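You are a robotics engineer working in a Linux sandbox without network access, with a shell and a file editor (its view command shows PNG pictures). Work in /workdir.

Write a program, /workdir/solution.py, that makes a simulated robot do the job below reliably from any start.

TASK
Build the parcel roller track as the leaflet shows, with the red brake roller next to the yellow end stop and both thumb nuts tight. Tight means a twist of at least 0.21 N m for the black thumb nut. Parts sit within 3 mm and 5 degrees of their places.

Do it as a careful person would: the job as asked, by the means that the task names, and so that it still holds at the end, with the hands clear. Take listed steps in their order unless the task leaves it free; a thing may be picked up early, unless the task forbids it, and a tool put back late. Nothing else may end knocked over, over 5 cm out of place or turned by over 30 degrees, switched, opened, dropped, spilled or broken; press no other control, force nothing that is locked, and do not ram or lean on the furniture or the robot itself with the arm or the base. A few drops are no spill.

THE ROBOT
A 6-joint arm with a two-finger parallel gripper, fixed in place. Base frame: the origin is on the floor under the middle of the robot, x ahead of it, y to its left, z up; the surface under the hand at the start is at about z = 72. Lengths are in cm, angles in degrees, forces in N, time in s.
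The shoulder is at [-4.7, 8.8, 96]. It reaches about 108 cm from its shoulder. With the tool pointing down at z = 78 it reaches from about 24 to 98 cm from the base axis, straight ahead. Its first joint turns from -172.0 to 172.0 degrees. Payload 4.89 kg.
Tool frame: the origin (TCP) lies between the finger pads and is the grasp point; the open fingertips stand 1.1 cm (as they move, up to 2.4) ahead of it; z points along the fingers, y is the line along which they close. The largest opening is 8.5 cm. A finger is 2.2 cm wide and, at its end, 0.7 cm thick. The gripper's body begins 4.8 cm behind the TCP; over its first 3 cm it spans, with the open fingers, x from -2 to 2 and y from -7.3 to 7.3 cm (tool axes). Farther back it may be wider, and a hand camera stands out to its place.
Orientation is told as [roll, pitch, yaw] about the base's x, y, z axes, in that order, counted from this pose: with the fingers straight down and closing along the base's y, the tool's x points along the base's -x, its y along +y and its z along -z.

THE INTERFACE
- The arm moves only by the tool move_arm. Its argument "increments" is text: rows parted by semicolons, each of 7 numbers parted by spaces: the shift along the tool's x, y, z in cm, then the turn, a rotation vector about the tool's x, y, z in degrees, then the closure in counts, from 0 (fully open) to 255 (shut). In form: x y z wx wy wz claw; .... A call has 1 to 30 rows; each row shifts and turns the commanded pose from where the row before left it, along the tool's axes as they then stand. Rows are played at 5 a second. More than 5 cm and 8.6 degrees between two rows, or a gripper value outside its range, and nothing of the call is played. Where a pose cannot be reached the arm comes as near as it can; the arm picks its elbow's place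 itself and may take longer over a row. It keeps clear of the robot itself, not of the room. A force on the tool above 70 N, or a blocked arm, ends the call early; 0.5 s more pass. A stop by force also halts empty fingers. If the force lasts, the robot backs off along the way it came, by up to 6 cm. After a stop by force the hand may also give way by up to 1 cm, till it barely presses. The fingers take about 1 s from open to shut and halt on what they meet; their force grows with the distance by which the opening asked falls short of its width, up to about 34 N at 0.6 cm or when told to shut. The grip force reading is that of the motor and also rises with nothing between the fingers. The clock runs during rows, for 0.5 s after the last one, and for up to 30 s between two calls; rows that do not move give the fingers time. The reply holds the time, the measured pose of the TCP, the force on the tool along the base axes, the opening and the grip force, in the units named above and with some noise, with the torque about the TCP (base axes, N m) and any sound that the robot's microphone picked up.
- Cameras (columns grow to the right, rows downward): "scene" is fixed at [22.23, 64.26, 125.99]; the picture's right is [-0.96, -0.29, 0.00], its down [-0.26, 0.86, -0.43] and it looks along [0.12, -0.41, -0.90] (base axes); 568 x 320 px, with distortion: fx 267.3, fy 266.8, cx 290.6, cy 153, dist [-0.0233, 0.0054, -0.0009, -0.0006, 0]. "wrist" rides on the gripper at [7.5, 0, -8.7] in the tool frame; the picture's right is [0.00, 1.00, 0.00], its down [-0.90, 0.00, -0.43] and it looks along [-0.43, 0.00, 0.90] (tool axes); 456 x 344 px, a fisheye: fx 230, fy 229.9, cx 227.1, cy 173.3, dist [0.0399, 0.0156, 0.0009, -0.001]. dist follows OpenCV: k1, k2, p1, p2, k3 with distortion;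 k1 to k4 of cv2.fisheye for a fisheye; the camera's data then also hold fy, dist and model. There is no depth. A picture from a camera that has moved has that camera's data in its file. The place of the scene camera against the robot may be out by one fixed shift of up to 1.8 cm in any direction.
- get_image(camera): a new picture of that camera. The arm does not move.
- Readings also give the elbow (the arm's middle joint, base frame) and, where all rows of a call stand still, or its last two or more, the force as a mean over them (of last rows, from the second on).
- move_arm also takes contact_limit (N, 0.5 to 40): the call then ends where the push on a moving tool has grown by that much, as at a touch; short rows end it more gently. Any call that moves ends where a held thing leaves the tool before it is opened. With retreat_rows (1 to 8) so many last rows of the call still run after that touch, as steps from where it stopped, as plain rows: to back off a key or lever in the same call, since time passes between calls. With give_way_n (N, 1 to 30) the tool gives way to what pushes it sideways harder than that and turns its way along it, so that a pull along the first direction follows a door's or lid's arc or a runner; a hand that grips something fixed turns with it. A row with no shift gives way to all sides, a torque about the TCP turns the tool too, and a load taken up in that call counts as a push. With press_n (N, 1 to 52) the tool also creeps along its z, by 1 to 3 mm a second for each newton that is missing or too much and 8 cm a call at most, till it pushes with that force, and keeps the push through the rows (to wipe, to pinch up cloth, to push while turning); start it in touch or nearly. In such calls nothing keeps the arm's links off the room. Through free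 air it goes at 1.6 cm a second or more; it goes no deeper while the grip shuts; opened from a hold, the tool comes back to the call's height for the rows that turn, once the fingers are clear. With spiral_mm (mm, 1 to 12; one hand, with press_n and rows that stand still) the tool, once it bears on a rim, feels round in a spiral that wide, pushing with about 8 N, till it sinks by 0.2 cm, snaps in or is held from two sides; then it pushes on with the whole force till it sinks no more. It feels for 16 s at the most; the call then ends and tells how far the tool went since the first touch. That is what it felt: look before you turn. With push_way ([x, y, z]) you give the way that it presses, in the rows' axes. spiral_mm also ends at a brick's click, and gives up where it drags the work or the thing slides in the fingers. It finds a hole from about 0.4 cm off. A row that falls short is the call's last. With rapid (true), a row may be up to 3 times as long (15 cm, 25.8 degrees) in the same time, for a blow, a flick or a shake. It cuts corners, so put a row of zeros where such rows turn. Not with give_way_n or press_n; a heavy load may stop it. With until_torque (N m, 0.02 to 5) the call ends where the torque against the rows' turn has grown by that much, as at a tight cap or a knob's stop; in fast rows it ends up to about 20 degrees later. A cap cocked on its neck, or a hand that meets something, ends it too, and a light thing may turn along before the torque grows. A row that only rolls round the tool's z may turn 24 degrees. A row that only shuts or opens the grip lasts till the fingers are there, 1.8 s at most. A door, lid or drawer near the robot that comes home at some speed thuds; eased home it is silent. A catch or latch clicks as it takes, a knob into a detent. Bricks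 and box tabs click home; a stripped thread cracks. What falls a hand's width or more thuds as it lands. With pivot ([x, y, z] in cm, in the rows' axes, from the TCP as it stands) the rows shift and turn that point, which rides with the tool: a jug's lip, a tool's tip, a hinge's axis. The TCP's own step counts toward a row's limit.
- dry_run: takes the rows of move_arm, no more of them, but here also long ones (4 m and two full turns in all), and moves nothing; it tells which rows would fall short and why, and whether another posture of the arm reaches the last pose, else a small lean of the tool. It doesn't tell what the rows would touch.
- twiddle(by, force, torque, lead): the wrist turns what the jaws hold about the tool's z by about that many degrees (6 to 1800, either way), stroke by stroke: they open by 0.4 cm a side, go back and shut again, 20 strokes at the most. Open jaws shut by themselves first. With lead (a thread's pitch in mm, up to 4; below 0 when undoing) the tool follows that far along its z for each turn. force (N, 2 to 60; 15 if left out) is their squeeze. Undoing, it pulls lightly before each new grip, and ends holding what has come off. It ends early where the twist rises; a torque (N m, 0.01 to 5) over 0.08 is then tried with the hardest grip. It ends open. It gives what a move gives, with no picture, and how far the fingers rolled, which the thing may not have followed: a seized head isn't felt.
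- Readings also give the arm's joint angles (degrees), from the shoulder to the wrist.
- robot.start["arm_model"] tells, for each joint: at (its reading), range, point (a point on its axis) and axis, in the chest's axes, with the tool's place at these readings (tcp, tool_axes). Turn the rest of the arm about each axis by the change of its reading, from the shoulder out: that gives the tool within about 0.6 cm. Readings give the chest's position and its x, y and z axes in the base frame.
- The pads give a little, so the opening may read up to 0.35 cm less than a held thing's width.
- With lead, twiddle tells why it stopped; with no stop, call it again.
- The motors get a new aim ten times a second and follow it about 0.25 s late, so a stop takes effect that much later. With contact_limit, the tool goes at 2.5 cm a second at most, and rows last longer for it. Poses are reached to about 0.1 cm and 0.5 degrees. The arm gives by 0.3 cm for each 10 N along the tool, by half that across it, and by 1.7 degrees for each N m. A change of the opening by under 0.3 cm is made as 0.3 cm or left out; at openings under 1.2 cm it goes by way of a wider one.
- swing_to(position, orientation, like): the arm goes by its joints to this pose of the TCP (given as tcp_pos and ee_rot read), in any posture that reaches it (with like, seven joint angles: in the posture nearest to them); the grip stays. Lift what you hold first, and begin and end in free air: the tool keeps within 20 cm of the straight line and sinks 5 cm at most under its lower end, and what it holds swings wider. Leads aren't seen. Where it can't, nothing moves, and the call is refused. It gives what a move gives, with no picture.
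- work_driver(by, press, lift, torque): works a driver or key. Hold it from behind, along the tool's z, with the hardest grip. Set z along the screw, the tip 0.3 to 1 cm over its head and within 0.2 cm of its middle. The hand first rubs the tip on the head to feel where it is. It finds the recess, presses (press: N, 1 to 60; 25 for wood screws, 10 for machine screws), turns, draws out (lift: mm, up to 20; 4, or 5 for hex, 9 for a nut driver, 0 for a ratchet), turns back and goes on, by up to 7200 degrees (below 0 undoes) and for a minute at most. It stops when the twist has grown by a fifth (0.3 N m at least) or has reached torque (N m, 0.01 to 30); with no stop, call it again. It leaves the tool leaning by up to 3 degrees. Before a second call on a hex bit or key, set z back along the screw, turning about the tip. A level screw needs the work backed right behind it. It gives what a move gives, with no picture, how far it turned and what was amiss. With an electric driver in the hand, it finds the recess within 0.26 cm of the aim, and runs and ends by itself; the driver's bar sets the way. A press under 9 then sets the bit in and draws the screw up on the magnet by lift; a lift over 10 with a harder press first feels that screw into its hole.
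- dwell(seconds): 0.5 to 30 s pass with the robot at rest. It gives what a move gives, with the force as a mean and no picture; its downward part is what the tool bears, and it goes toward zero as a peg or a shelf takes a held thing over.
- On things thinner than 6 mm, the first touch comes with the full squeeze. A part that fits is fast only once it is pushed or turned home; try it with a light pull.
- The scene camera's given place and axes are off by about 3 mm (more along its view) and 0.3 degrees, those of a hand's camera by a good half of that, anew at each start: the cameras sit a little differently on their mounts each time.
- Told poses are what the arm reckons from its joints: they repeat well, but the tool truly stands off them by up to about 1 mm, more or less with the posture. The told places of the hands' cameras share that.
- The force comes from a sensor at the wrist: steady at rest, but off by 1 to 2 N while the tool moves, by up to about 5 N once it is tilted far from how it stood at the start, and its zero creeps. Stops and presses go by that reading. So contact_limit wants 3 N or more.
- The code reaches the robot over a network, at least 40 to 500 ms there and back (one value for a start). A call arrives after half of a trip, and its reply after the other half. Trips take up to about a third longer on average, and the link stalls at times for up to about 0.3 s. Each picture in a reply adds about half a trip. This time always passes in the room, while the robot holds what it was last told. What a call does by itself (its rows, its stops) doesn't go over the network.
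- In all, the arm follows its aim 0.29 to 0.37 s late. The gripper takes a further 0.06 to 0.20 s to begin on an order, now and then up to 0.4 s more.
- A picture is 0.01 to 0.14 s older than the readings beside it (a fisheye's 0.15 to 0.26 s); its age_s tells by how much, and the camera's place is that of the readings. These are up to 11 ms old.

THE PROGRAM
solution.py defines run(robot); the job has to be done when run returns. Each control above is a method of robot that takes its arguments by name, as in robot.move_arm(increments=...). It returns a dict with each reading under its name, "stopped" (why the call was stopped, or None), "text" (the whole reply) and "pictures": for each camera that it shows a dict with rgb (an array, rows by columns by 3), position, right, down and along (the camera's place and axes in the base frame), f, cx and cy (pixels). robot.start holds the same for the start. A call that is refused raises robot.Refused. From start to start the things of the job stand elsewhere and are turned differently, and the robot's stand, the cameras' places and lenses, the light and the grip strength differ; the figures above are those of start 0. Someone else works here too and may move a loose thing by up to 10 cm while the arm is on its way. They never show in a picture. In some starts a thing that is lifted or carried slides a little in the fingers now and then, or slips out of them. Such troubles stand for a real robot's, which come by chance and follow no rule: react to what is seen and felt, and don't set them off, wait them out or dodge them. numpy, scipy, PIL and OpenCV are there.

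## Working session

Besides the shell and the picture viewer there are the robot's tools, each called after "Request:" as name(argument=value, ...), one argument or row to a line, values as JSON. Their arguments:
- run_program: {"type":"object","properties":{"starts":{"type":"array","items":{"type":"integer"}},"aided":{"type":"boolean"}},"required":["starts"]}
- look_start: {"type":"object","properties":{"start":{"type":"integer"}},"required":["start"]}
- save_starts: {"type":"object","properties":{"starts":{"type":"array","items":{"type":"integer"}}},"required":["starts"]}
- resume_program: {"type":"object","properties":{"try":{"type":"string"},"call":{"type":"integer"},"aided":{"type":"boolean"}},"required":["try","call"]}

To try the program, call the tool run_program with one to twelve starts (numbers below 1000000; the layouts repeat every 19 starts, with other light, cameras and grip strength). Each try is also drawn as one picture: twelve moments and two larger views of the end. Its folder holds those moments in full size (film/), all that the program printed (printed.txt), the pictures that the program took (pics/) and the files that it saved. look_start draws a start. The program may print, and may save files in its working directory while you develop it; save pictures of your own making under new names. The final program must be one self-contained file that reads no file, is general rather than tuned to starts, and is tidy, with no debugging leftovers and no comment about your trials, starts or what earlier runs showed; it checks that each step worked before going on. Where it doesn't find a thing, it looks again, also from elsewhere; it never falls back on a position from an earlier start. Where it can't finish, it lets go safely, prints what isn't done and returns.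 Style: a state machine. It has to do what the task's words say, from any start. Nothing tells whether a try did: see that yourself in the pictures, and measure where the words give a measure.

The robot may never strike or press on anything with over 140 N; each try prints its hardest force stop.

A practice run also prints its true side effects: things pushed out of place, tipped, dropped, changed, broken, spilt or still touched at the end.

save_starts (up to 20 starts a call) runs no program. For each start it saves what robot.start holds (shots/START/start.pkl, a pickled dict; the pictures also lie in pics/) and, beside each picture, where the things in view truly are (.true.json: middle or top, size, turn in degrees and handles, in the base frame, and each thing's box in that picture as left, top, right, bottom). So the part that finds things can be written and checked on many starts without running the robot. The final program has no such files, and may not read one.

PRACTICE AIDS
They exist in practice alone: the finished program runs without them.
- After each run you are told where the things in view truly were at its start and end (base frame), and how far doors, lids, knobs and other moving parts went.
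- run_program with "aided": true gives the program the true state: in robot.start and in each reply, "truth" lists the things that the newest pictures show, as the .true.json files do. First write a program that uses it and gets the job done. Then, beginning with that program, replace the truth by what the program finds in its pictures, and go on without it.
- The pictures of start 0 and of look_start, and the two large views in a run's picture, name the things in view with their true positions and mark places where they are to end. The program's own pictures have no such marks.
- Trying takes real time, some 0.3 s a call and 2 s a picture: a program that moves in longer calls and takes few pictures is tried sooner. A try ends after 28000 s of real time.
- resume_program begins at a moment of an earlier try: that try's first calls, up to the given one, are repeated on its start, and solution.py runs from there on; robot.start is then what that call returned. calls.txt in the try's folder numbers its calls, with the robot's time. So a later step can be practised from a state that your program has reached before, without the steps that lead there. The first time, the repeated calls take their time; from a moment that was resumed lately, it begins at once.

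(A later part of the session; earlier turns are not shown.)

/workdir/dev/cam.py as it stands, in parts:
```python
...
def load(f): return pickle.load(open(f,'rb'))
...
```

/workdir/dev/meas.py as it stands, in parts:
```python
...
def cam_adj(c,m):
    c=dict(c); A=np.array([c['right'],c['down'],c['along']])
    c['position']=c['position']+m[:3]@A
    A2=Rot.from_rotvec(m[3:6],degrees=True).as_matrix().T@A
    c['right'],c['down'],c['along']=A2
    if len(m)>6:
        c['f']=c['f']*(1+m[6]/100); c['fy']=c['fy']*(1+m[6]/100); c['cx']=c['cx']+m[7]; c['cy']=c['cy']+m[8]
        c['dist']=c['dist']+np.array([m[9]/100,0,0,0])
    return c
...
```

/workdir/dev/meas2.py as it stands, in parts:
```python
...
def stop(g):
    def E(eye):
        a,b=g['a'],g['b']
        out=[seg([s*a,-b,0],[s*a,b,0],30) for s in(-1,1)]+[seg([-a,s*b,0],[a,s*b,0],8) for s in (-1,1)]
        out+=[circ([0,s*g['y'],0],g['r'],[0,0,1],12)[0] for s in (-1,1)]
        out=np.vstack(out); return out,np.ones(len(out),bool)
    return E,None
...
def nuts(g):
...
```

View /workdir/tmp/m.png

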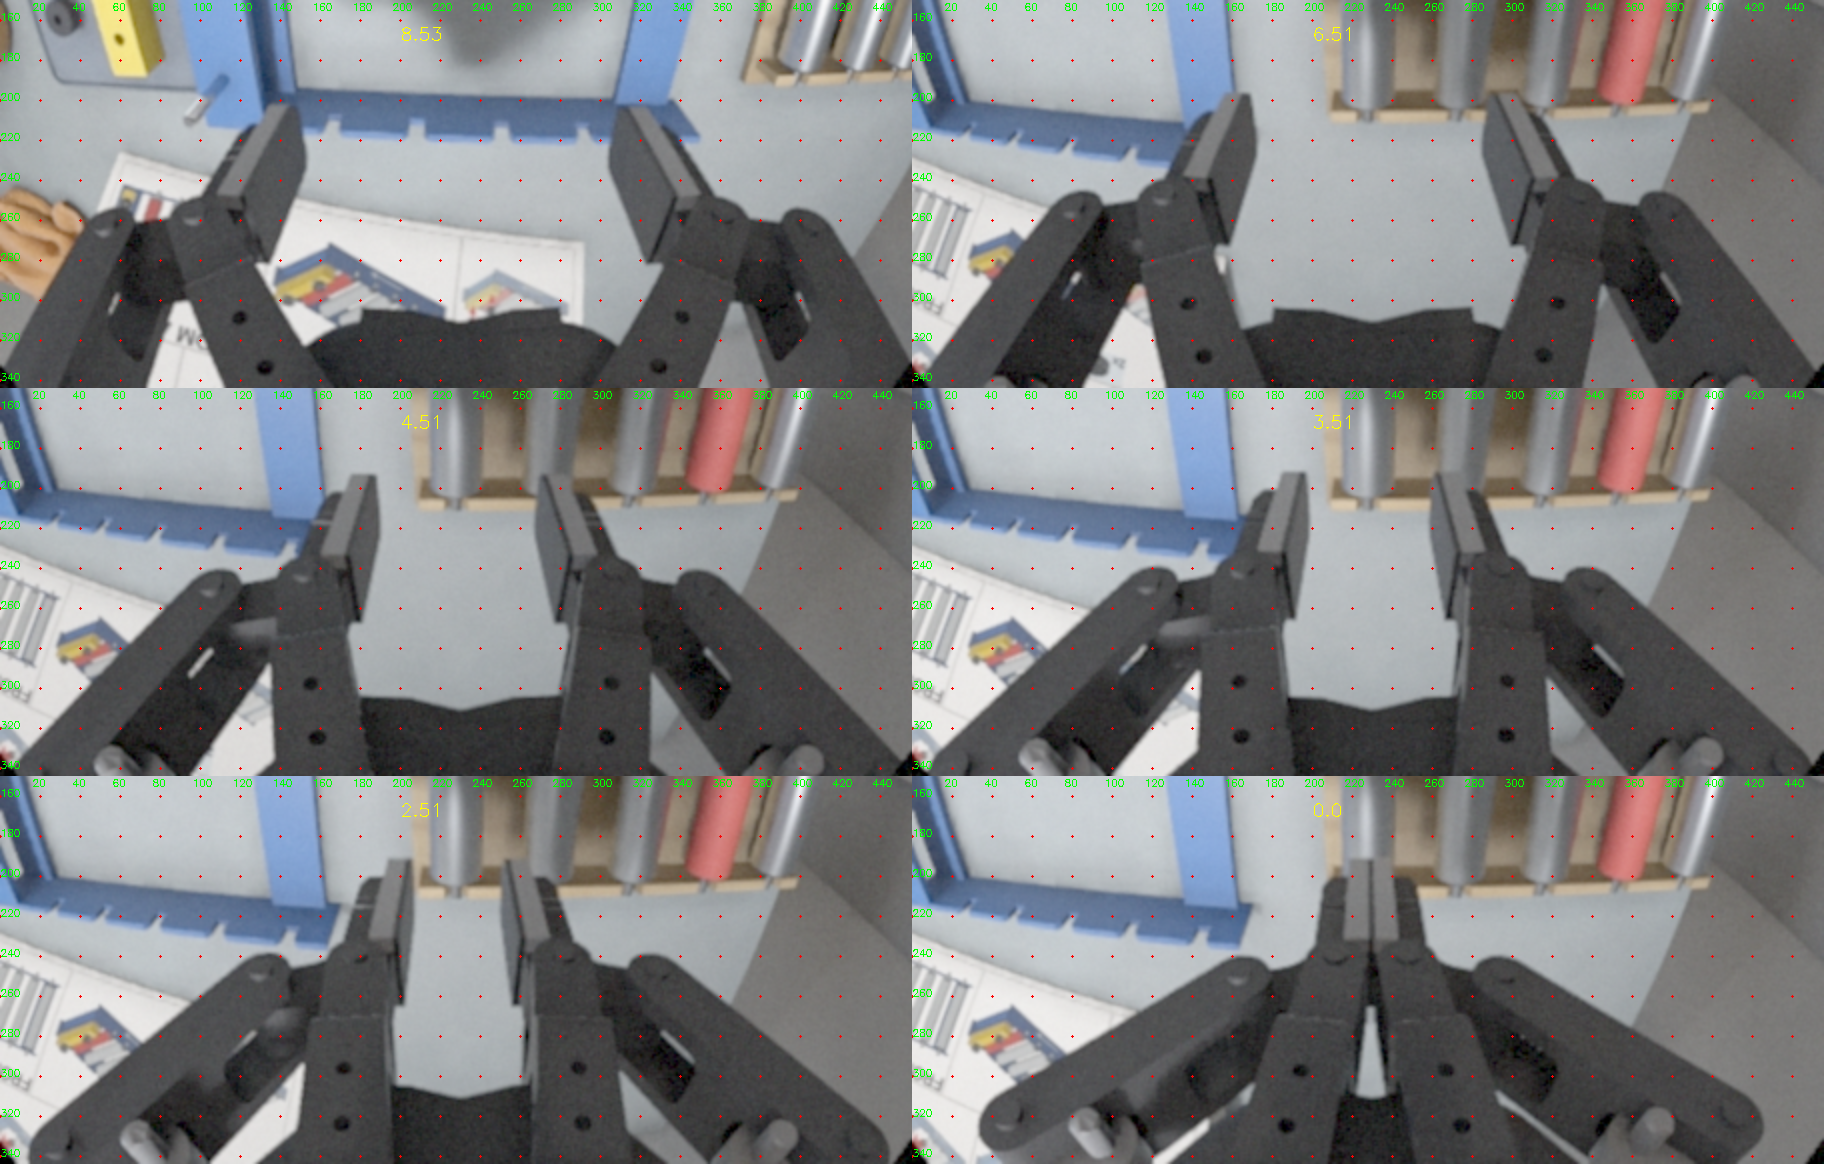

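```bash
cd /workdir; python3 - <<'EOF'
import pickle
s=set()
for i in range(19):
    p=pickle.load(open(f'shots/{i}/start.pkl','rb'))['pictures']['wrist']; s.add((p['f'],p['fy'],p['cx'],p['cy'],tuple(p['dist'].tolist())))
print(s)
EOF
mkdir -p src; cat > src/a_head.py <<'EOF'
"""Builds the parcel roller track: four steel rollers, the red brake roller, the end stop, two thumb nuts.

The parts are found by fitting their shapes to the edges in the wrist camera's pictures.
Lengths are in cm, angles in degrees, forces in N.
"""
from collections import namedtuple

import cv2
import numpy as np
from scipy.spatial.transform import Rotation

X, Y, Z = np.eye(3)
TOOL_DOWN = np.diag([-1.0, 1.0, -1.0])
BENCH_Z = 72.0

# The frame: origin on the bench under its middle, x towards the end stop.
RAIL_END, RAIL_IN, RAIL_OUT, RAIL_TOP = 16.0, 8.2, 8.7, 5.0
SLOTS = (-13.2, -8.0, -2.8, 2.4, 7.6)
SLOT_FLOOR, SLOT_HALF, SLOT_MOUTH = 3.4, 0.47, 0.74
SHELF_START, PLATE_TOP = 11.8, 1.0
STUD_X, STUD_Y, STUD_TOP, STUD_RADIUS = 13.9, 5.0, 9.6, 0.4

# The loose parts: origin in the middle, y along a roller or the stop, z along a hole.
ROLLER_RADIUS, ROLLER_HALF, CAP_END, AXLE_RADIUS, AXLE_END = 1.6, 7.6, 7.9, 0.38, 9.47
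STOP_HALF, HOLE_RADIUS = np.array([1.5, 7.8, 1.4]), 0.45
NUT_RADIUS, NUT_HALF, BORE_RADIUS = 1.42, 0.8, 0.39


# ---------------------------------------------------------------- geometry

def unit(v):
    return v / (np.linalg.norm(v, axis=-1, keepdims=True) + 1e-12)


def wrap(angle, period=360.0):
    return (angle + period / 2) % period - period / 2


def turn(axis, degrees):
    return Rotation.from_rotvec(unit(np.asarray(axis, float)) * degrees, degrees=True).as_matrix()


def heading(v):
    return float(np.degrees(np.arctan2(v[1], v[0])))


def angle_between(a, b):
    return float(np.degrees(np.arccos(np.clip(unit(a) @ unit(b), -1, 1))))


class Pose(namedtuple("Pose", "p R")):
    """A place and the axes (columns of R) of a thing."""

    @staticmethod
    def upright(p, yaw=0.0):
        return Pose(np.array(p, float), turn(Z, yaw))

    @staticmethod
    def tool(p, yaw, pitch=0.0, roll=0.0):
        R = Rotation.from_euler("xyz", [roll, pitch, yaw], degrees=True).as_matrix()
        return Pose(np.array(p, float), R @ TOOL_DOWN)

    @property
    def yaw(self):
        return heading(self.R[:, 0])

    def tool_angles(self):
        return Rotation.from_matrix(self.R @ TOOL_DOWN).as_euler("xyz", degrees=True)

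    def to_world(self, points):
        return np.asarray(points, float) @ self.R.T + self.p

    def to_local(self, points):
        return (np.asarray(points, float) - self.p) @ self.R

    def __matmul__(self, other):
        return Pose(self.to_world(other.p), self.R @ other.R)

    def inverse(self):
        return Pose(-self.p @ self.R, self.R.T)

    def shifted(self, by):
        return Pose(self.p + by, self.R)

    def at_height(self, z):
        return Pose(np.array([self.p[0], self.p[1], z]), self.R)


EOF
cat > src/b_view.py <<'EOF'
# ---------------------------------------------------------------- pictures

# Outline of one finger with its links in the wrist picture, at three openings:
# pixels to the side of and below the picture's centre, at a focal length of 230.
FINGER_OPENINGS = (0.0, 4.5, 8.5)
FINGER_OUTLINES = np.array([
    [(0, 19), (0, 50), (0, 95), (0, 180), (230, 180), (195, 145), (65, 67), (28, 60), (25, 30), (13, 19)],
    [(41, 21), (40, 52), (48, 95), (48, 180), (230, 180), (220, 160), (130, 66), (78, 62), (67, 32), (54, 21)],
    [(81, 29), (76, 57), (94, 109), (60, 180), (240, 180), (230, 150), (185, 79), (130, 76), (113, 42), (95, 29)],
], float)
PALM_ROW = 130


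class View:
    """A picture with its camera. `mount` corrects the camera's place and axes, `white` its colour cast."""

    def __init__(self, picture, opening=None, mount=None, white=None):
        self.rgb = np.asarray(picture["rgb"], np.float32)
        self.focal = np.array([picture["f"], picture.get("fy", picture["f"])], float)
        self.centre = np.array([picture["cx"], picture["cy"]], float)
        self.dist = np.array(list(picture.get("dist", [])) + [0.0] * 5, float)[:5]
        self.fisheye = picture.get("model") == "fisheye"
        axes = np.array([picture["right"], picture["down"], picture["along"]], float)
        self.told_axes = Rotation.from_matrix(axes).as_matrix()
        self.told_eye = np.array(picture["position"], float)
        self.remount(np.zeros(6) if mount is None else mount)
        self.clear = self._clear_pixels(opening)
        smooth = cv2.GaussianBlur(self.rgb, (0, 0), 0.8)
        self.colour = smooth / (np.ones(3) if white is None else white).astype(np.float32)

    def remount(self, mount):
        self.eye = self.told_eye + mount[:3] @ self.told_axes
        self.axes = Rotation.from_rotvec(mount[3:]).as_matrix().T @ self.told_axes

    def _clear_pixels(self, opening):
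        """1 where the room is seen, 0 on the gripper, the picture's border and the lens's dark corners."""
        rows, cols = self.rgb.shape[:2]
        clear = np.zeros((rows, cols), np.uint8)
        clear[3:-3, 3:-3] = 1
        if opening is not None:
            scale = self.focal[0] / 230
            outline = np.apply_along_axis(lambda v: np.interp(opening, FINGER_OPENINGS, v), 0, FINGER_OUTLINES)
            hand = np.zeros_like(clear)
            for side in (-1, 1):
                cv2.fillPoly(hand, [np.round(self.centre + scale * outline * [side, 1]).astype(np.int32)], 1)
            hand[int(self.centre[1] + scale * PALM_ROW):] = 1
            v, u = np.mgrid[:rows, :cols]
            hand[np.hypot(u - self.centre[0], v - self.centre[1]) > scale * 262] = 1
            clear[cv2.dilate(hand, np.ones((11, 11), np.uint8)) > 0] = 0
        return clear.astype(np.float32)

    def project(self, points):
        q = (points - self.eye) @ self.axes.T
        k = self.dist
        if self.fisheye:
            r = np.hypot(q[..., 0], q[..., 1]) + 1e-9
            t = np.arctan2(r, q[..., 2])
            t2 = t * t
            plane = q[..., :2] * (t * (1 + t2 * (k[0] + t2 * (k[1] + t2 * (k[2] + t2 * k[3])))) / r)[..., None]
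        else:
            x, y = np.moveaxis(np.clip(q[..., :2] / np.maximum(q[..., 2:], 1e-3), -2.2, 2.2), -1, 0)
            r2 = x * x + y * y
            gain = 1 + r2 * (k[0] + r2 * (k[1] + r2 * k[4]))
            plane = np.stack([x * gain + 2 * k[2] * x * y + k[3] * (r2 + 2 * x * x),
                              y * gain + 2 * k[3] * x * y + k[2] * (r2 + 2 * y * y)], -1)
        return self.centre + self.focal * plane

    @staticmethod
    def sample(image, pixels, method=cv2.INTER_LINEAR):
        grid = np.asarray(pixels, np.float32)
        flat = grid.reshape(-1, grid.shape[-2] if grid.ndim > 2 else 1, 2)
        values = cv2.remap(image, flat[..., 0], flat[..., 1], method)
        return values.reshape(grid.shape[:-1] + image.shape[2:])

    def sees(self, points):
        return self.sample(self.clear, self.project(points)) > 0.99

    def read(self, image, points):
        """Values of an image of this view at points in the room, and whether those are in sight."""
        pixels = self.project(points)
        return self.sample(image, pixels), self.sample(self.clear, pixels) > 0.99


def ramp(value, low, high):
    return np.clip((value - low) / (high - low), 0, 1).astype(np.float32)


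def shares(colour):
    return np.moveaxis(colour / (colour.sum(-1, keepdims=True) + 12), -1, 0)


def blue(colour):
    r, g, b = shares(colour)
    return ramp(b - r, 0.13, 0.22) * ramp(b - g, 0.07, 0.13)


def yellow(colour):
    r, g, b = shares(colour)
    return ramp(g - b, 0.15, 0.22) * ramp(g / (r + 1e-3), 0.66, 0.74)


def red(colour):
    r, g, b = shares(colour)
    return ramp(r - g, 0.17, 0.27) * ramp(b / (g + 1e-3), 0.55, 0.75)


def wood(colour):
    r, g, b = shares(colour)
    return ramp(r - b, 0.08, 0.16) * ramp(g - b, 0.02, 0.06) * ramp(g / (r + 1e-3), 0.5, 0.6)


def level_grid(centre, z, radius, step):
    """Points of a level square; the first index runs along y, the second along x."""
    ticks = np.arange(-round(radius / step), round(radius / step) + 1) * step
    x, y = np.meshgrid(centre[0] + ticks, centre[1] + ticks)
    return np.stack([x, y, np.full_like(x, z)], -1)


def patch(x_range, y_range, step=0.5):
    xs, ys = (np.linspace(a, b, int(round((b - a) / step)) + 1) for a, b in (x_range, y_range))
    return np.stack(np.meshgrid(xs, ys), -1).reshape(-1, 2)


def stencil(points, yaw, step):
    """A filter kernel that takes the mean over these level points, turned by yaw."""
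    cells = np.round(points @ turn(Z, yaw)[:2, :2].T / step).astype(int)
    half = np.abs(cells).max()
    kernel = np.zeros((2 * half + 1, 2 * half + 1), np.float32)
    np.add.at(kernel, (cells[:, 1] + half, cells[:, 0] + half), 1.0 / len(points))
    return kernel


def best_places(scores, grid, yaws, count, apart, yaw_apart=360.0, period=360.0):
    """The highest peaks of scores[yaw, y, x], as (score, pose)."""
    scores, found = scores.copy(), []
    for _ in range(count):
        k, i, j = np.unravel_index(scores.argmax(), scores.shape)
        if not np.isfinite(scores[k, i, j]):
            break
        found.append((float(scores[k, i, j]), Pose.upright(grid[i, j], yaws[k])))
        near = np.linalg.norm(grid - grid[i, j], axis=-1) < apart
        alike = np.abs(wrap(np.asarray(yaws) - yaws[k], period)) < yaw_apart
        scores[alike[:, None, None] & near] = -np.inf
    return found


def match_colours(views, pattern, centre, radius, step, yaws):
    """Scores a pattern of (colour, height, level points, weight) at all places and yaws round a centre."""
    extent = max(np.linalg.norm(points, axis=1).max() for _, _, points, _ in pattern)
    scores = 0
    for colour, height, points, weight in pattern:
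        grid = level_grid(centre, centre[2] + height, radius + extent, step)
        total, count = np.zeros((2,) + grid.shape[:2], np.float32)
        for view in views:
            values, seen = view.read(colour(view.colour), grid)
            total += values * seen
            count += seen
        layer = total / np.maximum(count, 1)
        scores = scores + weight * np.array([cv2.filter2D(layer, -1, stencil(points, yaw, step),
                                                          borderType=cv2.BORDER_CONSTANT) for yaw in yaws])
    grid = level_grid(centre, centre[2], radius + extent, step)
    scores[:, np.linalg.norm(grid[..., :2] - centre[:2], axis=-1) > radius] = -np.inf
    return scores, grid


EOF
cat > src/c_fit.py <<'EOF'
# ---------------------------------------------------------------- shapes and their fit to a picture's edges

def segment(a, b, spacing):
    """Samples of an edge: rows of point and direction."""
    a, b = np.array(a, float), np.array(b, float)
    count = max(1, int(round(np.linalg.norm(b - a) / spacing)))
    share = (np.arange(count)[:, None] + 0.5) / count
    return np.hstack([a + share * (b - a), np.tile(unit(b - a), (count, 1))])


def circle(centre, axis, radius, count, eye=None):
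    """Samples of a circle; with an eye, of the arc of a cylinder's rim that faces it."""
    angles = np.arange(count)[:, None] * 2 * np.pi / count
    outward = np.cos(angles) * X + np.sin(angles) * np.cross(axis, X)
    samples = np.hstack([centre + radius * outward, np.cross(axis, outward)])
    if eye is None:
        return samples
    return samples[(unit(eye - samples[:, :3]) * outward).sum(1) > 0.15]


def cylinder_sides(a, b, radius, eye, spacing):
    """Samples of the two lines where a cylinder's outline runs for this eye."""
    axis = unit(b - a)
    sight = eye - a - axis * ((eye - a) @ axis)
    sine = min(radius / (np.linalg.norm(sight) + 1e-9), 0.99)
    offsets = [radius * (sine * unit(sight) + side * np.sqrt(1 - sine ** 2) * np.cross(axis, unit(sight)))
               for side in (-1, 1)]
    return np.vstack([segment(a + o, b + o, spacing) for o in offsets])


def behind_boxes(points, eye, boxes, margin):
    """Which points are hidden from the eye by boxes (low and high corner), grown by a margin."""
    sight = eye - points
    sight = np.where(np.abs(sight) < 1e-9, 1e-9, sight)[:, None]
    low = (boxes[:, 0] - margin - points[:, None]) / sight
    high = (boxes[:, 1] + margin - points[:, None]) / sight
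    enter, leave = np.minimum(low, high).max(-1), np.maximum(low, high).min(-1)
    return ((enter < leave) & (leave > 0) & (enter < 1)).any(1)


class FrameShape:
    colour = staticmethod(blue)

    def __init__(self):
        edges, boxes = [], []
        for side in (-1, 1):
            for y, end in ((side * RAIL_IN, SHELF_START), (side * RAIL_OUT, RAIL_END)):
                marks = [-RAIL_END] + [x + d * SLOT_MOUTH for x in SLOTS for d in (-1, 1)] + [end]
                edges += [segment([a + 0.2, y, RAIL_TOP], [b - 0.2, y, RAIL_TOP], 0.7)
                          for a, b in zip(marks[::2], marks[1::2])]
                edges += [segment([x, y, 1.0], [x, y, RAIL_TOP - 0.2], 0.7) for x in (-RAIL_END, RAIL_END)]
                for x in SLOTS:
                    edges.append(segment([x - 0.2, y, SLOT_FLOOR], [x + 0.2, y, SLOT_FLOOR], 0.4))
                    edges += [segment([x + d, y, SLOT_FLOOR + 0.3], [x + d, y, RAIL_TOP - 0.4], 0.3)
                              for d in (-SLOT_HALF, SLOT_HALF)]
            low, high = sorted((side * RAIL_IN, side * RAIL_OUT))
            marks = [-RAIL_END] + [x + d * SLOT_HALF for x in SLOTS for d in (-1, 1)] + [RAIL_END]
            edges += [segment([x, low, RAIL_TOP], [x, high, RAIL_TOP], 0.5)
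                      for x in [-RAIL_END] + [x + d * SLOT_MOUTH for x in SLOTS for d in (-1, 1)]]
            boxes += [[[a, low, 0], [b, high, RAIL_TOP]] for a, b in zip(marks[::2], marks[1::2])]
            boxes.append([[-RAIL_END, low, 0], [RAIL_END, high, SLOT_FLOOR]])
        for x, z in ((-15, PLATE_TOP), (-11, PLATE_TOP), (SHELF_START, RAIL_TOP), (RAIL_END, RAIL_TOP)):
            edges.append(segment([x, -7.9, z], [x, 7.9, z], 0.6))
        boxes += [[[-15, -RAIL_IN, 0], [-11, RAIL_IN, PLATE_TOP]], [[11, -RAIL_IN, 0], [15, RAIL_IN, PLATE_TOP]],
                  [[SHELF_START, -RAIL_OUT, RAIL_TOP - 0.7], [RAIL_END, RAIL_OUT, RAIL_TOP]]]
        self.edges, self.boxes = np.vstack(edges), np.array(boxes, float)

    def outline(self, eye):
        return self.edges[~behind_boxes(self.edges[:, :3], eye, self.boxes, -0.03)]


class RollerShape:
    colour = None
    boxes = np.array([[[-1.6, -CAP_END, -1.1], [1.6, CAP_END, 1.1]], [[-1.1, -CAP_END, -1.6], [1.1, CAP_END, 1.6]],
                      [[-0.4, -AXLE_END, -0.4], [0.4, AXLE_END, 0.4]]])

    @staticmethod
    def outline(eye):
        edges = [cylinder_sides(-7.3 * Y, 7.3 * Y, ROLLER_RADIUS, eye, 0.6)]
        for end in (-Y, Y):
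            edges.append(circle(ROLLER_HALF * end, Y, ROLLER_RADIUS, 36, eye))
            axle = np.vstack([cylinder_sides((CAP_END + 0.2) * end, (AXLE_END - 0.15) * end, AXLE_RADIUS, eye, 0.25),
                              circle(AXLE_END * end, Y, AXLE_RADIUS - 0.05, 12, eye)])
            edges.append(axle[~behind_boxes(axle[:, :3], eye, RollerShape.boxes[:2], 0.0)])
        return np.vstack(edges)


class StopShape:
    colour = staticmethod(yellow)
    boxes = np.array([[-STOP_HALF, STOP_HALF]])

    @staticmethod
    def outline(eye):
        edges = []
        for along in range(3):
            a, b = (along + 1) % 3, (along + 2) % 3
            for corner in np.array([(i, j) for i in (-1, 1) for j in (-1, 1)]):
                if (corner * eye[[a, b]] > STOP_HALF[[a, b]]).any():
                    ends = np.zeros((2, 3))
                    ends[:, [a, b]] = corner * STOP_HALF[[a, b]]
                    ends[:, along] = np.array([-1, 1]) * (STOP_HALF[along] - 0.15)
                    edges.append(segment(*ends, 0.6 if along == 1 else 0.3))
        return np.vstack(edges + [StopShape.holes(eye)])

    @staticmethod
    def holes(eye):
        face = np.sign(eye[2]) * STOP_HALF[2] * Z
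        return np.vstack([circle(face + y * Y, Z, HOLE_RADIUS, 14) for y in (-STUD_Y, STUD_Y)])


class NutShape:
    colour = None
    boxes = np.array([[[-1.42, -0.9, -NUT_HALF], [1.42, 0.9, NUT_HALF]], [[-0.9, -1.42, -NUT_HALF], [0.9, 1.42, NUT_HALF]]])

    @staticmethod
    def outline(eye):
        face = np.sign(eye[2]) * NUT_HALF * Z
        return np.vstack([circle(face, Z, NUT_RADIUS, 32), circle(face, Z, BORE_RADIUS, 12),
                          circle(-face, Z, NUT_RADIUS, 32, eye)])


FRAME, ROLLER, STOP, NUT = FrameShape(), RollerShape(), StopShape(), NutShape()

Fit = namedtuple("Fit", "pose support count mount")
Edges = namedtuple("Edges", "points slopes offsets found")


def visible_outline(view, shape, pose, others):
    """The shape's edge samples in the room that neither the gripper nor other things (shape, pose) hide."""
    outline = shape.outline(pose.to_local(view.eye))
    points, directions = pose.to_world(outline[:, :3]), outline[:, 3:] @ pose.R.T
    seen = view.sees(points) if len(points) else np.zeros(0, bool)
    for other, place in others:
        seen &= ~behind_boxes(place.to_local(points), place.to_local(view.eye), other.boxes, 0.08)
    return points[seen], directions[seen]


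def find_edges(view, shape, pose, others, reach):
    """Looks across each edge sample, up to `reach` pixels away, for the picture's edge."""
    points, directions = visible_outline(view, shape, pose, others)
    if not len(points):
        return Edges(points, points, np.zeros(0), np.zeros(0, bool))
    pixels = view.project(points)
    along = unit(view.project(points + 0.01 * directions) - pixels)
    across = along[:, ::-1] * [-1, 1]
    slopes = np.stack([((view.project(points + 0.01 * axis) - pixels) * across).sum(1) for axis in (X, Y, Z)], 1) / 0.01
    steps = np.arange(-reach - 1, reach + 1.01, 0.5)
    lines = pixels[:, None] + steps[:, None] * across[:, None]
    profile = sum(view.sample(view.rgb, lines + k * along[:, None], cv2.INTER_CUBIC) for k in (-1, 0, 1)) / 3
    change = np.linalg.norm(profile[:, 2:] - profile[:, :-2], axis=2)
    strength = (change / (2.0 + 0.02 * profile[:, 1:-1].mean(2)))[:, 1:-1]
    peaks = (change[:, 1:-1] > change[:, :-2]) & (change[:, 1:-1] >= change[:, 2:]) & (strength > 1)
    if shape.colour is not None:
        tint = shape.colour(view.sample(view.colour, lines))
        peaks &= cv2.dilate(tint, np.ones((1, 9), np.uint8))[:, 2:-2] > 0.3
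    rating = peaks * np.sqrt(strength) * np.exp(-(steps[2:-2] / reach) ** 2)
    best, rows = rating.argmax(1) + 1, np.arange(len(points))
    before, peak, after = (change[rows, best + k] for k in (-1, 0, 1))
    offsets = steps[best + 1] + 0.25 * (before - after) / np.minimum(before - 2 * peak + after, -1e-6)
    return Edges(points, slopes, offsets, rating.max(1) > 0)


LEVEL = (3.0, 3.0, 0.0, 0.0, 0.0, 10.0)
LEVEL_ANY_HEIGHT = (3.0, 3.0, 1.0, 0.0, 0.0, 10.0)
MOUNT_SPREAD = np.array([0.2, 0.2, 0.2, 0.004, 0.004, 0.004])


def fit_shape(views, shape, pose, spread, others=(), reaches=(5, 4, 3, 2, 2), mount=None):
    """Moves a shape till its outline lies on the pictures' edges.

    `spread` tells how far it may shift along and turn about its own axes (0: not at all).
    Given a `mount`, the camera's seat on the gripper is worked out as well.
    `support` is the share of the outline that ends on an edge.
    """
    spread = np.r_[spread[:3], np.radians(spread[3:]), MOUNT_SPREAD * (mount is not None)]
    moved = np.zeros(12)
    for reach in reaches:
        rows, offsets = [], []
        for view in views:
            edges = find_edges(view, shape, pose, others, reach)
            points, slopes = edges.points[edges.found], edges.slopes[edges.found]
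            rows.append(np.hstack([slopes @ pose.R, np.cross(points - pose.p, slopes) @ pose.R,
                                   -slopes @ view.axes.T, -np.cross(points - view.eye, slopes) @ view.axes.T]))
            offsets.append(edges.offsets[edges.found])
        rows, offsets = np.vstack(rows) * spread, np.concatenate(offsets)
        step = np.zeros(12)
        for width in np.geomspace(reach, 0.2 * reach, 6):
            weights = 1 / (1 + ((offsets - rows @ step) / width) ** 2) ** 2
            step = np.linalg.solve(rows.T @ (rows * weights[:, None]) + np.eye(12), rows.T @ (weights * offsets) - moved)
        moved += step
        step = step * spread
        pose = pose @ Pose(step[:3], Rotation.from_rotvec(step[3:6]).as_matrix())
        if mount is not None:
            mount = mount + step[6:]
            for view in views:
                view.remount(mount)
    final = [find_edges(view, shape, pose, others, 2) for view in views]
    hits = np.concatenate([edges.found & (np.abs(edges.offsets) < 0.8) for edges in final])
    return Fit(pose, float(hits.sum() / max(len(hits), 1)), int(hits.sum()), mount)


EOF
cat > src/d_find.py <<'EOF'
# ---------------------------------------------------------------- finding the things

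def both_sides(points):
    return np.vstack([points, points * [1, -1]])


def frame_pattern(rollers_in, stop_on):
    rails = both_sides(patch((-15.5, 15.5), (8.45, 8.45)))
    around = np.vstack([both_sides(patch((-14, 14), (12.5, 13.5), 1)), patch((19, 20), (-8, 8), 1),
                        patch((-20, -19), (-8, 8), 1)])
    pattern = [(blue, RAIL_TOP - 0.3, rails, 0.25), (blue, 2.5, rails, 0.15),
               (blue, 1.0, patch((-7, 6), (-3, 3), 1), -0.5), (blue, RAIL_TOP, around, -0.5)]
    if stop_on:
        pattern.append((yellow, RAIL_TOP + 2 * STOP_HALF[2], patch((12.9, 14.9), (-7, 7)), 0.35))
    else:
        pattern.append((blue, RAIL_TOP, patch((12.3, 15.5), (-8, 8)), 0.35))
    if not rollers_in:
        pattern.append((blue, PLATE_TOP, patch((-14.5, -11.5), (-7, 7)), 0.25))
    return pattern


def guess_frame(views, centre, radius, step, count, rollers_in=False, stop_on=False):
    """Likely poses of the frame by its colour, as (score, pose)."""
    yaws = np.arange(0, 360, 8 * step)
    scores, grid = match_colours(views, frame_pattern(rollers_in, stop_on), centre, radius, step, yaws)
    return best_places(scores, grid, yaws, count, 4 * step, 30)


EOF
cat > tmp/t1.py <<'EOF'
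import glob,pickle,json,time
exec(''.join(open(f).read() for f in sorted(glob.glob('src/[a-d]_*.py'))))
for i in range(19):
    d=pickle.load(open(f'shots/{i}/start.pkl','rb'))
    T=[t for c in ('scene','wrist') for t in json.load(open(f'shots/{i}/pics/000_{c}.true.json'))['things'] if 'frame' in t['name']][0]
    vs=[View(d['pictures']['scene']),View(d['pictures']['wrist'],d['width'])]
    t=time.time(); s=''
    for v in (vs,vs[:1],vs[1:]):
        g=guess_frame(v,np.array([0,0,72.]),105,1.0,3)
        s+=' | %.2f %s %4.0f (%.2f %.0f)'%(g[0][0],(g[0][1].p[:2]-T['centre'][:2]).round(1),wrap(g[0][1].yaw-T['yaw']),g[1][0],np.linalg.norm(g[1][1].p[:2]-T['centre'][:2]))
    print(i,s,round(time.time()-t,1))
EOF
python3 tmp/t1.py
```

```text
{(230.0, 229.9, 227.1, 173.3, (0.0399, 0.0156, 0.0009, -0.001))}
0  | 0.59 [ 0.2 -0.8]    2 (0.45 1) | 0.59 [ 0.2 -0.8]    2 (0.48 1) | 0.62 [-0.8 -0.8]    2 (0.52 3) 3.3
1  | 0.85 [-0.2 -0.6]   -4 (0.76 0) | 0.87 [-0.2  0.4]    4 (0.84 0) | 0.88 [-0.2 -0.6]   -4 (0.65 3) 3.3
2  | 0.77 [ 0.2 -0.4]   -1 (0.74 2) | 0.71 [0.2 0.6]   -1 (0.65 1) | 0.87 [ 0.2 -1.4]   -1 (0.85 3) 3.3
3  | 0.73 [ 0.2 -1.1]    4 (0.68 0) | 0.66 [ 0.2 -1.1]    4 (0.64 2) | 0.51 [-0.8 -0.1]  180 (0.42 1) 3.3
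4  | 0.66 [-1.   0.6]   -0 (0.60 0) | 0.78 [0.  0.6]   -0 (0.73 1) | 0.52 [-1.  -0.4]   -0 (0.50 1) 3.2
5  | 0.79 [-0.5 -1. ]   -3 (0.74 1) | 0.66 [-0.5 -1. ]   -3 (0.61 0) | 0.70 [ 0.5 -1. ] -179 (0.66 1) 3.2
6  | 0.63 [0. 0.]    0 (0.55 1) | 0.57 [0. 0.]    0 (0.48 1) | 0.63 [ 0. -1.]    0 (0.58 0) 3.2
7  | 0.69 [ 0.  -0.2]   -2 (0.65 2) | 0.62 [0.  0.8]   -2 (0.57 2) | 0.65 [ 0.  -0.2]   -2 (0.63 3) 3.1
8  | 0.75 [-0.2  0.1]   -3 (0.72 1) | 0.73 [-0.2  1.1]   -3 (0.70 1) | 0.79 [-0.2 -0.9]   -3 (0.79 1) 3.0
9  | 0.62 [-0.5 -0.9]   -1 (0.51 1) | 0.57 [-0.5 -0.9]   -1 (0.53 1) | 0.68 [-1.5  0.1] -177 (0.62 2) 3.3
10  | 0.52 [-0.6 -0.4]    3 (0.39 1) | 0.43 [ 0.4 -0.4]    3 (0.35 5) | 0.62 [-0.6 -0.4]    3 (0.59 1) 3.3
11  | 0.61 [0. 1.]    0 (0.51 0) | 0.63 [0. 1.]    0 (0.46 1) | 0.55 [ 0. -2.]    0 (0.46 1) 3.3
12  | 0.74 [-0.7  0.1]    2 (0.64 1) | 0.62 [-0.7  1.1]    2 (0.57 1) | 0.57 [-0.7  0.1]    2 (0.56 1) 3.2
13  | 0.73 [ 0.3 -0.7]   -4 (0.68 1) | 0.76 [ 1.3 -0.7]    4 (0.61 0) | 0.82 [ 0.3 -1.7]  180 (0.82 1) 3.3
14  | 0.70 [-0.7  1.2]   -4 (0.60 3) | 0.73 [-0.7  1.2]   -4 (0.71 1) | 0.29 [-4.7 -0.8]  180 (0.29 7) 3.2
15  | 0.50 [-0.7  0.7]   -1 (0.43 1) | 0.39 [0.3 0.7]   -1 (0.35 27) | 0.58 [-0.7 -1.3]   -1 (0.55 1) 3.2
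16  | 0.86 [ 0.4 -0.8]    1 (0.76 1) | 0.82 [ 0.4 -0.8]    1 (0.75 1) | 0.63 [ 0.4 -0.8]    1 (0.60 2) 3.2
17  | 0.64 [-0.6 -0.9]    3 (0.50 3) | 0.69 [ 2.4 -0.9]  179 (0.66 1) | 0.53 [-2.6 -0.9]  179 (0.37 5) 3.3
18  | 0.31 [ 0.1 -0.6]   -0 (0.29 1) | 0.22 [0.1 0.4]   -0 (0.21 3) | 0.44 [-1.9 -0.6]  176 (0.37 5) 3.3
```

```bash
cd /workdir; python3 - <<'EOF'
s=open('src/b_view.py').read()
s=s.replace('''        self.colour = smooth / (np.ones(3) if white is None else white).astype(np.float32)
''','''        self.white = grey_tint(smooth[self.clear > 0]) if white is None else white
        self.colour = smooth / self.white
''')
s=s.replace('''def ramp(value''','''def grey_tint(pixels):
    """The colour cast of the grey things among these pixels, as gains with a mean of 1."""
    gains = pixels / (pixels.mean(1, keepdims=True) + 1e-3)
    grey = (np.ptp(gains, axis=1) < 0.4) & (pixels.mean(1) >= np.median(pixels.mean(1)))
    return np.median(gains[grey], axis=0).astype(np.float32) if grey.sum() > 50 else np.ones(3, np.float32)


def ramp(value''')
open('src/b_view.py','w').write(s)
EOF
cat > src/e_arm.py <<'EOF'
# ---------------------------------------------------------------- the arm

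FULL_OPENING = 8.5
ELBOW, LAST_JOINT = 3, 6


class Blocked(Exception):
    """The arm stopped short on a way that should have been free."""


class Arm:
    """Moves the tool to poses in the base frame and keeps track of the pose last commanded."""

    def __init__(self, robot):
        self.robot = robot
        self.reading = robot.start
        self.aim = self.pose
        self.claw = self.counts(self.opening)
        model = robot.start["arm_model"]
        self.chest = Pose(np.array(robot.start["chest position"], float), np.array(robot.start["chest axes"], float).T)
        self.joint_zero, self.joint_range = np.array(model["at"], float), np.array(model["range"], float)
        self.joint_points, self.joint_axes = np.array(model["point"], float), np.array(model["axis"], float)
        self.tool_zero = Pose(np.array(model["tcp"], float), Rotation.from_matrix(np.array(model["tool_axes"]).T).as_matrix())

    @property
    def pose(self):
        roll, pitch, yaw = self.reading["ee_rot"]
        return Pose.tool(self.reading["tcp_pos"], yaw, pitch, roll)

    @property
    def opening(self):
        return float(self.reading["width"])

    @property
    def joints(self):
        return np.array(self.reading["joint angles"], float)

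    @staticmethod
    def counts(opening):
        return int(np.clip(round(255 * (1 - opening / FULL_OPENING)), 0, 255))

    def bearing(self, point):
        """The first joint's angle with the tool over this point."""
        offset = point - self.chest.to_world(self.joint_points[0])
        sideways = abs((self.tool_zero.p - self.joint_points[0]) @ self.joint_axes[1])
        return heading(offset) - np.degrees(np.arcsin(min(sideways / max(np.hypot(*offset[:2]), 1e-6), 1)))

    def forward(self, joints):
        """The tool's pose and its Jacobian (per degree)."""
        link, points, axes = self.chest, [], []
        for point, axis, change in zip(self.joint_points, self.joint_axes, joints - self.joint_zero):
            points.append(link.to_world(point))
            axes.append(link.R @ axis)
            R = turn(axis, change)
            link = link @ Pose(point - R @ point, R)
        tool = link @ self.tool_zero
        return tool, np.hstack([np.radians(np.cross(axes, tool.p - np.array(points))), axes]).T

    def reaches(self, pose, elbow_margin=16.0):
        """Whether the arm gets there with its elbow still bent by so much."""
        joints = self.joint_zero.copy()
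        joints[0] = self.bearing(pose.p)
        joints[LAST_JOINT] = wrap(joints[0] - pose.tool_angles()[2])
        low, high = self.joint_range.T.copy()
        low[ELBOW] = elbow_margin
        for _ in range(40):
            tool, jacobian = self.forward(joints)
            miss = np.r_[pose.p - tool.p, Rotation.from_matrix(pose.R @ tool.R.T).as_rotvec(degrees=True)]
            if np.abs(miss).max() < 0.03:
                return True
            step = jacobian.T @ np.linalg.solve(jacobian @ jacobian.T + 1e-4 * np.eye(6), miss)
            joints = np.clip(joints + step / max(1, np.abs(step).max() / 20), low, high)
        return False

    def _rows(self, targets, step):
        """Rows along straight lines; the hand turns the way round that keeps its last joint in range."""
        rows, pose = [], self.aim
        angles = pose.tool_angles()
        told_yaw = self.joints[0] - self.joints[LAST_JOINT]
        angles[2] = told_yaw + wrap(angles[2] - told_yaw)
        for target in targets:
            start, goal = pose.p, target.tool_angles()
            goal[2] = self.bearing(target.p) + wrap(goal[2] - self.bearing(target.p))
            count = int(max(1, np.ceil(np.linalg.norm(target.p - start) / step), np.ceil(np.abs(goal - angles).sum() / 8)))
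            for share in np.arange(1, count + 1) / count:
                roll, pitch, yaw = angles + share * (goal - angles)
                following = Pose.tool(start + share * (target.p - start), yaw, pitch, roll)
                change = pose.inverse() @ following
                rows.append(np.r_[change.p, Rotation.from_matrix(change.R).as_rotvec(degrees=True)])
                pose = following
            angles = goal
        return rows

    def play(self, rows, **options):
        """Plays rows with the present grip; returns why the arm stopped early, or None."""
        for first in range(0, len(rows), 30):
            text = "; ".join(" ".join(f"{v:.4f}" for v in row) + f" {self.claw}" for row in rows[first:first + 30])
            self.reading = self.robot.move_arm(increments=text, **options)
            if self.reading["stopped"]:
                return self.reading["stopped"]
        return None

    def resync(self):
        self.aim = self.pose

    def move(self, *targets, step=4.0, rest=2, **options):
        """Goes through the poses; returns why the arm stopped early, or None."""
        stopped = self.play(self._rows(targets, step) + [np.zeros(6)] * rest, **options)
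        self.aim = targets[-1]
        miss = self.aim.inverse() @ self.pose
        if stopped or (rest and (np.abs(miss.p).max() > 0.12 or Rotation.from_matrix(miss.R).magnitude() > 0.011)):
            self.resync()
        return stopped

    def align(self, target):
        """Goes to a near pose and trims away what the readings still show of an error."""
        goal = target
        for _ in range(4):
            stopped = self.move(goal, step=1.5)
            shift = target.p - self.pose.p
            twist = Rotation.from_matrix(target.R @ self.pose.R.T).as_rotvec(degrees=True)
            shift, twist = shift * (np.abs(shift) > [0.055, 0.055, 0.3]), twist * (np.abs(twist) > 0.31)
            if stopped or not (shift.any() or twist.any()):
                break
            goal = Pose(self.aim.p + 0.8 * shift, Rotation.from_rotvec(0.8 * twist, degrees=True).as_matrix() @ self.aim.R)
        return stopped

    def grip(self, opening):
        self.claw = self.counts(opening)
        self.play([np.zeros(6)])


EOF
cat > dev/wrap.py <<'EOF'


# ---- development wrapper (not part of the final program)
import pickle as _pickle, time as _time
_run = run
class _Spy:
    def __init__(s, robot):
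        s.r = robot; s.start = robot.start; s.Refused = robot.Refused; s.n = 0; s.last = robot.start; s.k = 0
    def __getattr__(s, name):
        f = getattr(s.r, name)
        def call(**k):
            r = f(**k); s.n += 1
            if name == 'get_image':
                d = dict(r['pictures'][k['camera']]); d['truth'] = r.get('truth'); d['reading'] = {a: b for a, b in s.last.items() if a not in ('pictures', 'truth', 'arm_model')}; d['tag'] = TAG[0]; d['camera'] = k['camera']
                _pickle.dump(d, open('v%03d.pkl' % s.n, 'wb')); print('   [%d] pic %s' % (s.n, TAG[0]))
            elif name != 'dry_run':
                s.last = r
                known = ('t:','tcp_pos','ee_rot','contact_force','ft_torque','width','gripper_force','joint','elbow','chest','mean force')
                extra = [l[:110] for l in r['text'].split('\n') if not l.startswith(known)]
                print('   [%d] %s t=%s %s %s F%s T%s w%s' % (s.n, name[:4], r['t'], r['tcp_pos'], r['ee_rot'], r.get('mean force', r['contact_force']), r['ft_torque'], r['width']), {a: b for a, b in k.items() if a != 'increments'} or '', extra or '')
            return r
        return call
TAG = ['']
def run(robot):
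    _run(_Spy(robot))
EOF
cat > dev/collect.py <<'EOF'
class T:
    def __init__(s,robot):
        s.robot=robot; s.arm=Arm(robot); s.mount=np.zeros(6); s.white=None; s.truth=robot.start['truth']
    def look(s,tag):
        TAG[0]=tag
        r=s.robot.get_image(camera='wrist'); s.truth=r['truth']
        return View(r['pictures']['wrist'],s.arm.opening,s.mount,s.white)
    def things(s,key):
        return [t for t in s.truth if key in t['name'] and 'tray' not in t['name']]
    def lean(s,p,yaw):
        for pitch in (0,-8,-14,-20,-26,-32,-40):
            q=Pose.tool(p,yaw,pitch)
            if s.arm.reaches(q): return q
        print('UNREACHABLE',p); return q
    def travel(s,q,z=87):
        a=s.arm; h=max(z,q.p[2])
        way=[a.aim.at_height(max(z,a.aim.p[2]))] if a.aim.p[2]<z-.2 else []
        return a.move(*way,q.at_height(h),q,step=3.5,rest=3)
    def facing(s,p,yaw):
        b=s.arm.bearing(p); return b+wrap(yaw-b,180)
    def calibrate(s):
        st=s.robot.start; a=s.arm
        vs=[View(st['pictures']['scene']),View(st['pictures']['wrist'],st['width'])]
        g=guess_frame(vs,np.array([0,0,BENCH_Z]),105,1.0,1)[0][1]
        yaw=s.facing(g.p,g.yaw+90)
        s.travel(s.lean(g.p+[0,0,22],yaw),94); v=s.look('frame0')
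        fits=[fit_shape([v],FRAME,p,LEVEL,reaches=(8,6,5,4,3,2,2)) for _,p in guess_frame([v],g.p,10,.5,4)]
        print([(f.pose.p.round(2),round(f.pose.yaw,1),round(f.support,2),f.count) for f in fits])
        F=max(fits,key=lambda f:f.support).pose; views=[v]; yaw=s.facing(F.p,F.yaw+90)
        for off,dy,pitch in (([0,0,14],0,-22),([0,0,15],-90,0),([0,0,15],-180,0),([-6,0,14],-90,20)):
            s.travel(Pose.tool(F.to_world(off),yaw+dy,pitch),86); views.append(s.look('frame'))
        f=fit_shape(views,FRAME,F,LEVEL_ANY_HEIGHT,mount=s.mount,reaches=(5,4,3,2,2,1.5))
        s.mount=f.mount; s.F=f.pose
        print('CAL',f.pose.p.round(2),round(f.pose.yaw,2),round(f.support,2),f.count,f.mount[:3].round(2),np.degrees(f.mount[3:]).round(2),s.things('frame')[0])
    def refit(s,v,others):
        f=fit_shape([v],FRAME,s.F,LEVEL,others); print('  refit',(f.pose.p-s.F.p).round(2),round(f.pose.yaw-s.F.yaw,2),round(f.support,2),f.count)
        t=s.things('frame')
        if t and np.linalg.norm(np.array(t[0]['centre'][:2])-f.pose.p[:2])>.4:
            print('EVENT frame moved',t[0]); s.F=Pose.upright(t[0]['centre'][:2]+[s.F.p[2]],t[0]['yaw']); f=fit_shape([v],FRAME,s.F,LEVEL,others)
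        s.F=f.pose
    def loose(s,key):
        out=[]
        for t in s.things(key):
            l=s.F.to_local(t['centre'])
            if key=='nut': placed=abs(l[0]-STUD_X)<.5 and abs(abs(l[1])-5)<.5 and l[2]>8
            elif key=='stop': placed=abs(l[0]-STUD_X)<.5 and abs(l[1])<.5 and abs(l[2]-6.4)<.3
            else: placed=min(abs(l[0]-x) for x in SLOTS)<.4 and abs(l[1])<.6 and abs(l[2]-3.8)<.3
            if not placed: out.append(t)
        return out
    def job(s,key,shape,seat,area,hold,clear):
        a=s.arm
        for attempt in range(3):
            yaw=s.facing(s.F.p,s.F.yaw+90)
            s.travel(s.lean(np.r_[area[:2],92],yaw)); s.look('survey '+key)
            ts=s.loose(key)
            if not ts: print('EVENT none',key); return False
            t=min(ts,key=lambda t:np.linalg.norm(np.array(t['centre'])-s.F.p))
            for _ in range(3):
                p=np.array(t['centre']); p[2]+=s.F.p[2]-72
                yaw=s.facing(p,t['yaw']+90) if key!='nut' else a.bearing(p)+10
                g=s.lean(p+[0,0,hold+5],yaw); a.claw=a.counts(4.6)
                s.travel(g,84); v=s.look('hover '+key)
                ts=s.loose(key); t2=min(ts,key=lambda u:np.linalg.norm(np.array(u['centre'])-t['centre'])) if ts else t
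                if np.linalg.norm(np.array(t2['centre'])-t['centre'])<.3: break
                print('EVENT moved before hover',t,t2); t=t2
            if t['tilt']>8: print('EVENT tilted',t); return False
            f=fit_shape([v],shape,Pose.upright(p,t['yaw']),(.1,.1,0,0,0,.5),reaches=(3,2,2)); P=f.pose
            print('  part',(P.p-p).round(2),round(P.yaw-t['yaw'],1),round(f.support,2),f.count)
            if key!='nut': yaw=s.facing(p,P.yaw+90)
            pitch=g.tool_angles()[1]; g=Pose.tool(P.p,yaw,pitch); g=g.shifted(-g.R[:,2]*(hold+.02*abs(pitch)))
            a.move(g.at_height(g.p[2]+3.5),rest=0); a.move(g,step=1,contact_limit=8); s.look('open '+key)
            t2=min(s.loose(key),key=lambda u:np.linalg.norm(np.array(u['centre'])-t['centre']))
            if np.linalg.norm(np.array(t2['centre'])-t['centre'])>.3: print('EVENT moved before closing',t,t2); continue
            a.grip(0); H=a.pose.inverse()@P
            def check(tag):
                v=s.look(tag+' '+key); e=(a.pose@H)
                ts=s.things(key); u=min(ts,key=lambda u:np.linalg.norm(np.array(u['centre'])-e.p)) if ts else None
                if a.opening<2: print('EVENT lost',tag,key,e.p.round(1),s.things(key)); return v,None
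                d=(np.array(u['centre'])+[0,0,s.F.p[2]-72]-e.p)@a.pose.R
                if np.abs(d).max()>.22 or u['tilt']>1: print('EVENT inhand',tag,key,d.round(2),'tilt',u['tilt'],'yaw',u['yaw'],round(e.yaw,1),a.opening)
                return v,d
            st=a.move(a.aim.at_height(g.p[2]+clear),step=2,rest=3); v,d=check('lifted')
            if d is not None:
                goal=s.F@seat; q=Pose.tool(goal.p,s.facing(goal.p,s.F.yaw+90),pitch); q=q.shifted(-q.R@H.p)
                h=a.aim.p[2]; st=a.move(q.at_height(h),step=3,rest=3)
                if a.opening>2: a.move(q.shifted([0,0,{'nut':3,'stop':5.3}.get(key,2.6)]),step=2,rest=3)
                v,d=check('over')
            if d is None:
                a.grip(8.5); c=a.pose.p
                for dy,z in ((0,95),(-60,90)):
                    s.travel(s.lean(np.r_[c[:2],z],yaw+dy)); s.look('lost '+key); print('EVENT lies',s.loose(key))
                ts=s.loose(key); area=np.array(min(ts,key=lambda u:np.linalg.norm(np.array(u['centre'])-c))['centre']) if ts else area
                continue
            if np.abs(d).max()>.22: H=H.shifted(d*[1,0,1])
            s.refit(v,s.placed+[(shape,a.pose@H)])
            goal=s.F@seat; q=Pose.tool(goal.p,s.facing(goal.p,s.F.yaw+90),pitch); q=q.shifted(-q.R@H.p)
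            a.align(q.at_height(a.aim.p[2]))
            a.move(a.aim.at_height(q.p[2]-.5),step=.3,contact_limit=5); print('  depth',round(a.pose.p[2]-q.p[2],2)); s.look('down '+key)
            if key=='nut' and a.pose.p[2]-q.p[2]>1.3 or key=='stop' and a.pose.p[2]-q.p[2]>1:
                print('EVENT spiral'); a.play([np.zeros(6)]*10,press_n=8,spiral_mm=3); a.resync(); print('  depth',round(a.pose.p[2]-q.p[2],2))
            a.grip(4.1); a.move(a.aim.at_height(q.p[2]+6),step=2,rest=3); s.look('left '+key)
            s.placed.append((shape,goal)); print('  result',[(u['name'],s.F.to_local(u['centre']).round(1),u['tilt']) for u in s.things(key)])
            return True
        return False
def run(robot):
    s=T(robot); s.calibrate(); s.placed=[]
    for k,x in enumerate(SLOTS):
        if not s.job('steel' if k<4 else 'brake',ROLLER,Pose.upright([x,0,3.8]),s.F.to_world([-34,0,0]),.8,6): return
    if not s.job('stop',STOP,Pose.upright([STUD_X,0,6.4]),s.F.to_world([25,0,0]),1.3,10.5): return
    for y in (-5,5):
        if not s.job('nut',NUT,Pose.upright([STUD_X,y,8.6]),s.F.to_world([26,0,0]),1.75,10.5): return
EOF
cat src/[a-e]_*.py dev/collect.py dev/wrap.py > solution.py; python3 tmp/t1.py | cut -c1-100 | tail -5; python3 - <<'EOF'
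import pickle,glob,time
exec(open('/workdir/solution.py').read())
class R: pass
r=R(); r.start=pickle.load(open('/workdir/shots/2/start.pkl','rb')); a=Arm(r)
print(a.forward(a.joints)[0].p, a.pose.p, a.bearing(a.pose.p), a.joints)
t=time.time()
for p in ([75,69,75],[75,69,82],[59.6,73.6,83],[59.6,73.6,86],[97,0,78],[98,0,78]):
    print(p,[a.reaches(Pose.tool(p,45,k),10) for k in (0,-8,-14,-20,-26)])
print(time.time()-t)
EOF
```

```text
14  | 0.70 [-0.7  0.2]   -4 (0.61 4) | 0.73 [-0.7  0.2]   -4 (0.71 0) | 0.28 [-4.7 -4.8]  180 (0.28 
15  | 0.49 [-0.7  0.7]   -1 (0.41 1) | 0.41 [0.3 0.7]   -1 (0.36 27) | 0.49 [-0.7 -0.3]   -1 (0.46 1
16  | 0.66 [ 0.4 -0.8]    1 (0.53 2) | 0.50 [ 0.4 -0.8]    1 (0.43 3) | 0.55 [ 0.4 -0.8]    1 (0.51 
17  | 0.42 [-0.6 -0.9]    3 (0.34 5) | 0.49 [ 2.4 -0.9]  179 (0.46 2) | 0.40 [-2.6 -0.9]  179 (0.32 
18  | 0.30 [ 0.1 -0.6]   -0 (0.28 1) | 0.23 [0.1 0.4]   -0 (0.22 3) | 0.41 [-1.9 -0.6]  176 (0.35 5)
[ 54.0938378   35.19307752 104.93580288] [ 54.07  35.22 104.97] 23.208538959109376 [ 23.2  13.3   0.   88.8 102.   90.   23.2]
[75, 69, 75] [False, False, True, True, True]
[75, 69, 82] [False, False, True, True, True]
[59.6, 73.6, 83] [True, True, True, True, True]
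[59.6, 73.6, 86] [True, True, True, True, True]
[97, 0, 78] [True, True, True, True, True]
[98, 0, 78] [True, True, True, True, True]
0.06534290313720703
```

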